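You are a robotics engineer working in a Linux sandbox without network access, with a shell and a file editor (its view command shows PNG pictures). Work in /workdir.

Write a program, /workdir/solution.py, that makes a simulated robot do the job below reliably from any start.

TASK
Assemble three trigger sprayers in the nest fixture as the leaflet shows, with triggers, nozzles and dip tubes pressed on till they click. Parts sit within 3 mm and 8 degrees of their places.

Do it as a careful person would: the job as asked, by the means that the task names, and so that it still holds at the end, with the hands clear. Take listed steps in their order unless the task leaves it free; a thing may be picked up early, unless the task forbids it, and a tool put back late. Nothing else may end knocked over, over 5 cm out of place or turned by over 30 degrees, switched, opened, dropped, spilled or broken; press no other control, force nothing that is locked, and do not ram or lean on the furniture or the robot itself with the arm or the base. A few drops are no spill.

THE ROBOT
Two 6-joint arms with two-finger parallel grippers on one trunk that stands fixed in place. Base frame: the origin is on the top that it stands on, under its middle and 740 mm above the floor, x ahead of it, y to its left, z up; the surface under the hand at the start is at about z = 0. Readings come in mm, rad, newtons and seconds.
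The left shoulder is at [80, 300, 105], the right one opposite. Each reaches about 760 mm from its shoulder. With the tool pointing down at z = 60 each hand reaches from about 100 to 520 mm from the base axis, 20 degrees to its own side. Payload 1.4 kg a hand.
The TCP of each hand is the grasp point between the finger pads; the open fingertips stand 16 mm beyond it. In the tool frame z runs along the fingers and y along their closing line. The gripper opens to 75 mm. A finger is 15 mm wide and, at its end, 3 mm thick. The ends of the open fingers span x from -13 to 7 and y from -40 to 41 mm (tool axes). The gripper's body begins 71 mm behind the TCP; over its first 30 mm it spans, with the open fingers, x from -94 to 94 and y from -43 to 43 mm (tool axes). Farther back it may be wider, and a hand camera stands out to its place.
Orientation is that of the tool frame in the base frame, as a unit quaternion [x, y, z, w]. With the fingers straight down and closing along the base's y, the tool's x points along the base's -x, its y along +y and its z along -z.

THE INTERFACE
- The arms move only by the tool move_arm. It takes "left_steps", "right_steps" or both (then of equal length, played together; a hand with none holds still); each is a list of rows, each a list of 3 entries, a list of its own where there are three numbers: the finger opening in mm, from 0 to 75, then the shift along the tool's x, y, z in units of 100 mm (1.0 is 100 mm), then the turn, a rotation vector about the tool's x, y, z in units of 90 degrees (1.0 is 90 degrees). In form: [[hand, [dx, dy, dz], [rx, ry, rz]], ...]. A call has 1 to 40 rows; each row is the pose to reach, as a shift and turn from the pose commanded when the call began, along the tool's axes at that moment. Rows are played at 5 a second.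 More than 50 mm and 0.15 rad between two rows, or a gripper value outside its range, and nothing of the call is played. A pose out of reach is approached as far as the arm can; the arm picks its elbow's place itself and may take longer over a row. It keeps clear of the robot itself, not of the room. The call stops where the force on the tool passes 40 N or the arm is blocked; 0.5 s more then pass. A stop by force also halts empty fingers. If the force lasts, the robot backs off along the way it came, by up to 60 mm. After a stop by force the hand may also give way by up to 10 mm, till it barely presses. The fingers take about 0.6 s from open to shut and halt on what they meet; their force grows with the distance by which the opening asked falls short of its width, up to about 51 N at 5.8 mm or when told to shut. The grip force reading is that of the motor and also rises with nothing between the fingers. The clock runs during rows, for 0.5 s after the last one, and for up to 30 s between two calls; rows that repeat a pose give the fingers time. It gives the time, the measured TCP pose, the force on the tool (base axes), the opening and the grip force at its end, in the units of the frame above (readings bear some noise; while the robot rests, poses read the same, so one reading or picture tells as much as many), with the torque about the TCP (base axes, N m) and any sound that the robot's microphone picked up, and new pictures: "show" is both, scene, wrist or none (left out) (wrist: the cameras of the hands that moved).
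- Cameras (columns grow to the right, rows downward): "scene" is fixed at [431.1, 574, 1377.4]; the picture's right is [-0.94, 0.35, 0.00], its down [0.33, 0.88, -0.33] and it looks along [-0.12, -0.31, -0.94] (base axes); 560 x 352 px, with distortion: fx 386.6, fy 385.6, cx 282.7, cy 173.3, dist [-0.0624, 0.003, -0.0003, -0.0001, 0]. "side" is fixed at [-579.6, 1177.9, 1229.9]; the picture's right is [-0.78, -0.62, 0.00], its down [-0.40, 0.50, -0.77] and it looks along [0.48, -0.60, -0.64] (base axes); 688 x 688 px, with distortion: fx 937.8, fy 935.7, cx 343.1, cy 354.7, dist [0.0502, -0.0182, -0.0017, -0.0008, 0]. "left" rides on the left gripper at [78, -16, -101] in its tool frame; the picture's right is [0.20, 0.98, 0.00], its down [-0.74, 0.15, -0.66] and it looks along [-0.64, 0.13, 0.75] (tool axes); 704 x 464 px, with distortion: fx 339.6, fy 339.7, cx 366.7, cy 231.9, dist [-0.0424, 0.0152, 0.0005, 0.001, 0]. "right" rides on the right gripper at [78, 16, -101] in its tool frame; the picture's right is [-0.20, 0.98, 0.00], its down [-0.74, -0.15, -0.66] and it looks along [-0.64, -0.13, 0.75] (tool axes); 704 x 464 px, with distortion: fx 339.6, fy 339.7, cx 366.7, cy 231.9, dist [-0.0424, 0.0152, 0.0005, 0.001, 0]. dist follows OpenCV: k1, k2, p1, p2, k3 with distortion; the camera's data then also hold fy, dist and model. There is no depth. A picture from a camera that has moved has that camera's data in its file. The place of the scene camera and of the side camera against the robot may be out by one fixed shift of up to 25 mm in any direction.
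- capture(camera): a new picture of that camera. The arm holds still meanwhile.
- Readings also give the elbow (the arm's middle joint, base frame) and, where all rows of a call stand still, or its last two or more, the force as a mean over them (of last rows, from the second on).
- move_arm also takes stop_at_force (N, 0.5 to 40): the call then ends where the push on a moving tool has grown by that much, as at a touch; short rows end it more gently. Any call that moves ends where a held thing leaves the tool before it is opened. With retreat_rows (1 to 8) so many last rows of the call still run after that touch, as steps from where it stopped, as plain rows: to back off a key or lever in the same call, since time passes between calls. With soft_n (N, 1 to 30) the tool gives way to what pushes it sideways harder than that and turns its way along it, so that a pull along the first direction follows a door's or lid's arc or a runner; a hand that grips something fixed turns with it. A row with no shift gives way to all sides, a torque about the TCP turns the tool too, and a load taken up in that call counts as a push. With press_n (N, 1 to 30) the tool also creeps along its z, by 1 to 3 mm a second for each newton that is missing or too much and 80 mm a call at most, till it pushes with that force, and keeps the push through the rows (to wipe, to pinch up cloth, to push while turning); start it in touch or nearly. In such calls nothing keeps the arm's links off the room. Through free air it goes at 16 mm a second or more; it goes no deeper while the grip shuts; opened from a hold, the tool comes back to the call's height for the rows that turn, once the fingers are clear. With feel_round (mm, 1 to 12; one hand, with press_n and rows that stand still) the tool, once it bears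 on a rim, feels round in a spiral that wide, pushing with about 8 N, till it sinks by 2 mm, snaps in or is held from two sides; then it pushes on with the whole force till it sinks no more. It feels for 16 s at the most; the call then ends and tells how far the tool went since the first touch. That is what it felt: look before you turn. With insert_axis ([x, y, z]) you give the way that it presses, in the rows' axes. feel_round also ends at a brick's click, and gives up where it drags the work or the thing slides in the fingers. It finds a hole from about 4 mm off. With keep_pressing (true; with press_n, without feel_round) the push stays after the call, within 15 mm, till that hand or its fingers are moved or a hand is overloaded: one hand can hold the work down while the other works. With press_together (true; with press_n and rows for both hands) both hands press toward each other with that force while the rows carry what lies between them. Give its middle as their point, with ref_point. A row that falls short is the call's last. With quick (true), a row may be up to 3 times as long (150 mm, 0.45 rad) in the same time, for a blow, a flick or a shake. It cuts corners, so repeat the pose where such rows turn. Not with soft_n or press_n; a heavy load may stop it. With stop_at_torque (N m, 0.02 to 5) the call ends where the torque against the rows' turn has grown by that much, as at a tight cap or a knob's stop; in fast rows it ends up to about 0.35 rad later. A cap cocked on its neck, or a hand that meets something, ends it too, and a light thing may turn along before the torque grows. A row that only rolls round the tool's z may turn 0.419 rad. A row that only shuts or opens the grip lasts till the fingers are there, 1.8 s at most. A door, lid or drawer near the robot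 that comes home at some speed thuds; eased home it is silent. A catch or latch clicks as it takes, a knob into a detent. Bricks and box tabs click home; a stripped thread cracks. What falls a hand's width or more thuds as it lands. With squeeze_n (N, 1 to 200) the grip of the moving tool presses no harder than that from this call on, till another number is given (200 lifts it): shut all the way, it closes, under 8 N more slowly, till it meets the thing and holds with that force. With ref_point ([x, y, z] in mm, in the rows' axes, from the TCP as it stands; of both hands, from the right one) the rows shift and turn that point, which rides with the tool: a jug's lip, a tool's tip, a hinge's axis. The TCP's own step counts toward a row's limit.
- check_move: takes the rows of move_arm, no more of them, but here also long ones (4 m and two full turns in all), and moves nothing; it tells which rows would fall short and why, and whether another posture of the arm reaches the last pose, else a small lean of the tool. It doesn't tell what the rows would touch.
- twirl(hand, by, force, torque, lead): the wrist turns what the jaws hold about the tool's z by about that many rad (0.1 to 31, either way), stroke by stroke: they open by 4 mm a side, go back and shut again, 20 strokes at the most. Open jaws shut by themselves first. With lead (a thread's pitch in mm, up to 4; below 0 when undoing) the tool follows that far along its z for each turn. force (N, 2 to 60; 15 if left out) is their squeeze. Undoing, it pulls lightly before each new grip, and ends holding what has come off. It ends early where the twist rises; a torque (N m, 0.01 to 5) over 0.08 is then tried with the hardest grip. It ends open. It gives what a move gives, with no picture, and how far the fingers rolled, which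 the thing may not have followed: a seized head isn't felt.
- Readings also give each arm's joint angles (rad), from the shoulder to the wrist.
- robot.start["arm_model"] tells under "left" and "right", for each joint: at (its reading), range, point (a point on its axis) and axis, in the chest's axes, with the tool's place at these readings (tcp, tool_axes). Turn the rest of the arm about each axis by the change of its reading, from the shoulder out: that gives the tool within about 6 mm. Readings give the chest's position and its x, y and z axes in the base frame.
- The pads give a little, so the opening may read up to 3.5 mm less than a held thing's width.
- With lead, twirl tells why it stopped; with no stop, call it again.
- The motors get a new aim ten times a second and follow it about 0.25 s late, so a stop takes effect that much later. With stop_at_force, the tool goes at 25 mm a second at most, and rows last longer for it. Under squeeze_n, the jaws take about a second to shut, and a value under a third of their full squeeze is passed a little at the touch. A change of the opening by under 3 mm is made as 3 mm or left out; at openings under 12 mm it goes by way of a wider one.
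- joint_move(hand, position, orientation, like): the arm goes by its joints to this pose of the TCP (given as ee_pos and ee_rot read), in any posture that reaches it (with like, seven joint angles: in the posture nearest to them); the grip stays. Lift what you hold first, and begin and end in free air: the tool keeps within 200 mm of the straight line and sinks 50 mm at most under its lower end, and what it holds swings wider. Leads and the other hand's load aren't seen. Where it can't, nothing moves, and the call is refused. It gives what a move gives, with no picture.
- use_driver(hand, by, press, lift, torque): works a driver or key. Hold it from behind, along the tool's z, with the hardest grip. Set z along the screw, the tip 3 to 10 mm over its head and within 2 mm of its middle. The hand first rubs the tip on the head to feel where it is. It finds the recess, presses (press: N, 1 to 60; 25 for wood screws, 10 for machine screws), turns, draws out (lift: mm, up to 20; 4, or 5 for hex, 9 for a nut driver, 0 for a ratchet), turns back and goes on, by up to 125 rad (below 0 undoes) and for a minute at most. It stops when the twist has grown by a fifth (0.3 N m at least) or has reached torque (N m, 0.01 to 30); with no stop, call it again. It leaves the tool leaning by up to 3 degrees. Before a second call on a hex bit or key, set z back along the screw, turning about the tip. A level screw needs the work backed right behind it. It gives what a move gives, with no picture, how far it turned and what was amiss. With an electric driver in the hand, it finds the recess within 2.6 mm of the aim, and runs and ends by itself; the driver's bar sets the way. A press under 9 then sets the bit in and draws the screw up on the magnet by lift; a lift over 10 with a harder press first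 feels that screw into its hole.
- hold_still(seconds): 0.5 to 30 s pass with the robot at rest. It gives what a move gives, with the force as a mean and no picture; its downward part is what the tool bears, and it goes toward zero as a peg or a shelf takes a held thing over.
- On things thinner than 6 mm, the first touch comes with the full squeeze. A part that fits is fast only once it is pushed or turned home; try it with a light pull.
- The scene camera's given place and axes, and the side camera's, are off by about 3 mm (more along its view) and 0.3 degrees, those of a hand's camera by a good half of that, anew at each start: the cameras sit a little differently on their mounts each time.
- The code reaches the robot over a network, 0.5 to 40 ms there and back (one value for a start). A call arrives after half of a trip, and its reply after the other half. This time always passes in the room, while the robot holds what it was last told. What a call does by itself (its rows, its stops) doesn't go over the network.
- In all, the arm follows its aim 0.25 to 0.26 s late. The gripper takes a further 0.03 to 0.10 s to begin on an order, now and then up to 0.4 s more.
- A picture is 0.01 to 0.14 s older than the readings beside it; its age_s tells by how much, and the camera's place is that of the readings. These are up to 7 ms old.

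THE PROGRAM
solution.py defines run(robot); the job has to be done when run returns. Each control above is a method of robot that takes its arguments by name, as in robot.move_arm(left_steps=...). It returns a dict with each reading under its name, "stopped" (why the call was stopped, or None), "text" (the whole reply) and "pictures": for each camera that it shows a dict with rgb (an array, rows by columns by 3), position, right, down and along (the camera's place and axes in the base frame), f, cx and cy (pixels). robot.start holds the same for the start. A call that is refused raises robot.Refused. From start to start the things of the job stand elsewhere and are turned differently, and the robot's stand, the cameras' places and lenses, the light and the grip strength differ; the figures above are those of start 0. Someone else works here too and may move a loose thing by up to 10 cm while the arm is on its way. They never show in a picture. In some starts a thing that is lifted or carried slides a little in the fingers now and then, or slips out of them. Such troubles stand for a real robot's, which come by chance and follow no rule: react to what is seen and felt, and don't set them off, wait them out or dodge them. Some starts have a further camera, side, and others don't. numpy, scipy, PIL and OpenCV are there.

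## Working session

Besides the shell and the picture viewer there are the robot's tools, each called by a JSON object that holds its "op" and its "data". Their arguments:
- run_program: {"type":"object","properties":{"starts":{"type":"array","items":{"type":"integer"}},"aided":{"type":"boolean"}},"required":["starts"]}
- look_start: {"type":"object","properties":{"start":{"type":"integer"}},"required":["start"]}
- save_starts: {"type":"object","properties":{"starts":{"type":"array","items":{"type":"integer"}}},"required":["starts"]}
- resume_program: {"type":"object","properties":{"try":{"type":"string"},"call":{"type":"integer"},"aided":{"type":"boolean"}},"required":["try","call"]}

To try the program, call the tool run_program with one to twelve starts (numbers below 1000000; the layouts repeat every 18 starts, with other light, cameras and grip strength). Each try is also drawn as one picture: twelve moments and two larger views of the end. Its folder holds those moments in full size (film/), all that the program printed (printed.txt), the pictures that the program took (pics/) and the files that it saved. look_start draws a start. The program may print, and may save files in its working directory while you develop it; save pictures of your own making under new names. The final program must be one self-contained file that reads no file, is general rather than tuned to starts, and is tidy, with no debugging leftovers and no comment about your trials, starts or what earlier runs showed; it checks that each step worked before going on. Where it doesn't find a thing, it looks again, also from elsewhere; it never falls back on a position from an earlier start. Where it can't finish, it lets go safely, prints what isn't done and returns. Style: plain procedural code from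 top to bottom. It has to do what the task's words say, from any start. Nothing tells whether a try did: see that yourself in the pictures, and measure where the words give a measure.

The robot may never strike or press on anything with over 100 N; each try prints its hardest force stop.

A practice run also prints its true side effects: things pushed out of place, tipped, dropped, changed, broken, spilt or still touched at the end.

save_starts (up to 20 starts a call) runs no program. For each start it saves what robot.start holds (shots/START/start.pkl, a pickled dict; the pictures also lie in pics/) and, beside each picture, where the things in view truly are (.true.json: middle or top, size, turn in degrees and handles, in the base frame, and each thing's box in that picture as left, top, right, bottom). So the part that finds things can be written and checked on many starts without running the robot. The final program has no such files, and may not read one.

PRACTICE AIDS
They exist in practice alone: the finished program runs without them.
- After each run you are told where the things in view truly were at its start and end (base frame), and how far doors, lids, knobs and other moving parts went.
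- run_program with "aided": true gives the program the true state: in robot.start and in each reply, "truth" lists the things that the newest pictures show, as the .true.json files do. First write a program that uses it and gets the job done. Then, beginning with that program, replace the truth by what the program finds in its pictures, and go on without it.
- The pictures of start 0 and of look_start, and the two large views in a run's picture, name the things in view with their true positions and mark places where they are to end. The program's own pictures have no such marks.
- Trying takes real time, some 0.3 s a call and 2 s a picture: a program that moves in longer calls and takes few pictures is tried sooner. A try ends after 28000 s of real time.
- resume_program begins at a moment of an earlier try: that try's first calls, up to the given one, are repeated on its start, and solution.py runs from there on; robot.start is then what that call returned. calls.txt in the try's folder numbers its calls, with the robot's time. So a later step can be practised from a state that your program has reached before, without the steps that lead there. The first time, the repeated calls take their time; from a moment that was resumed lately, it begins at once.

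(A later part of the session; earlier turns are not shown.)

View /workdir/view/dots.png

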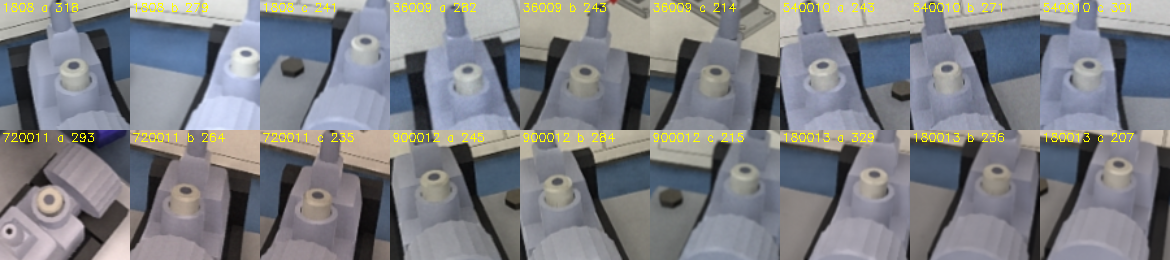

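View /workdir/view/a.png

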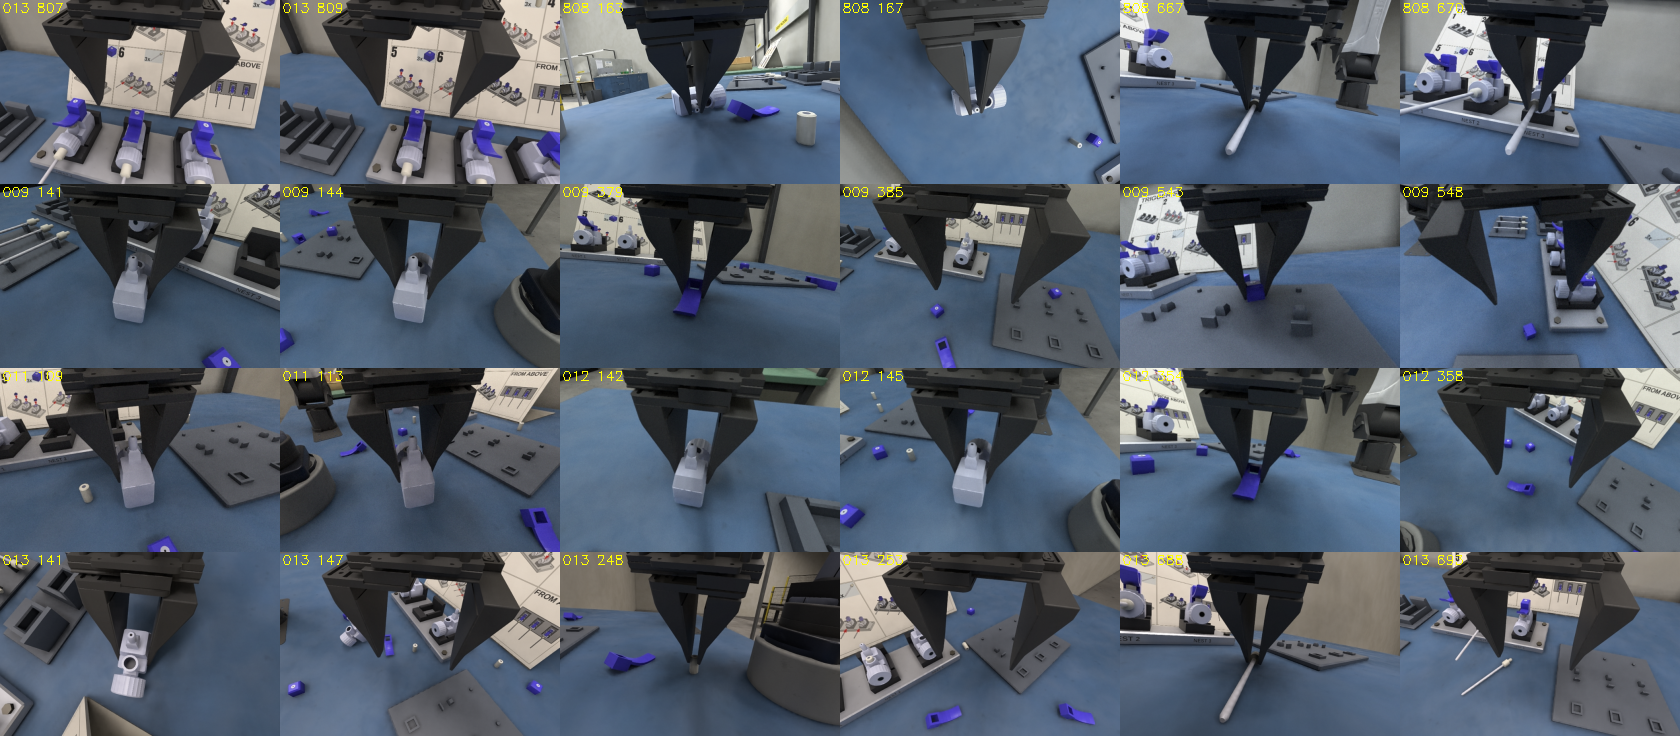

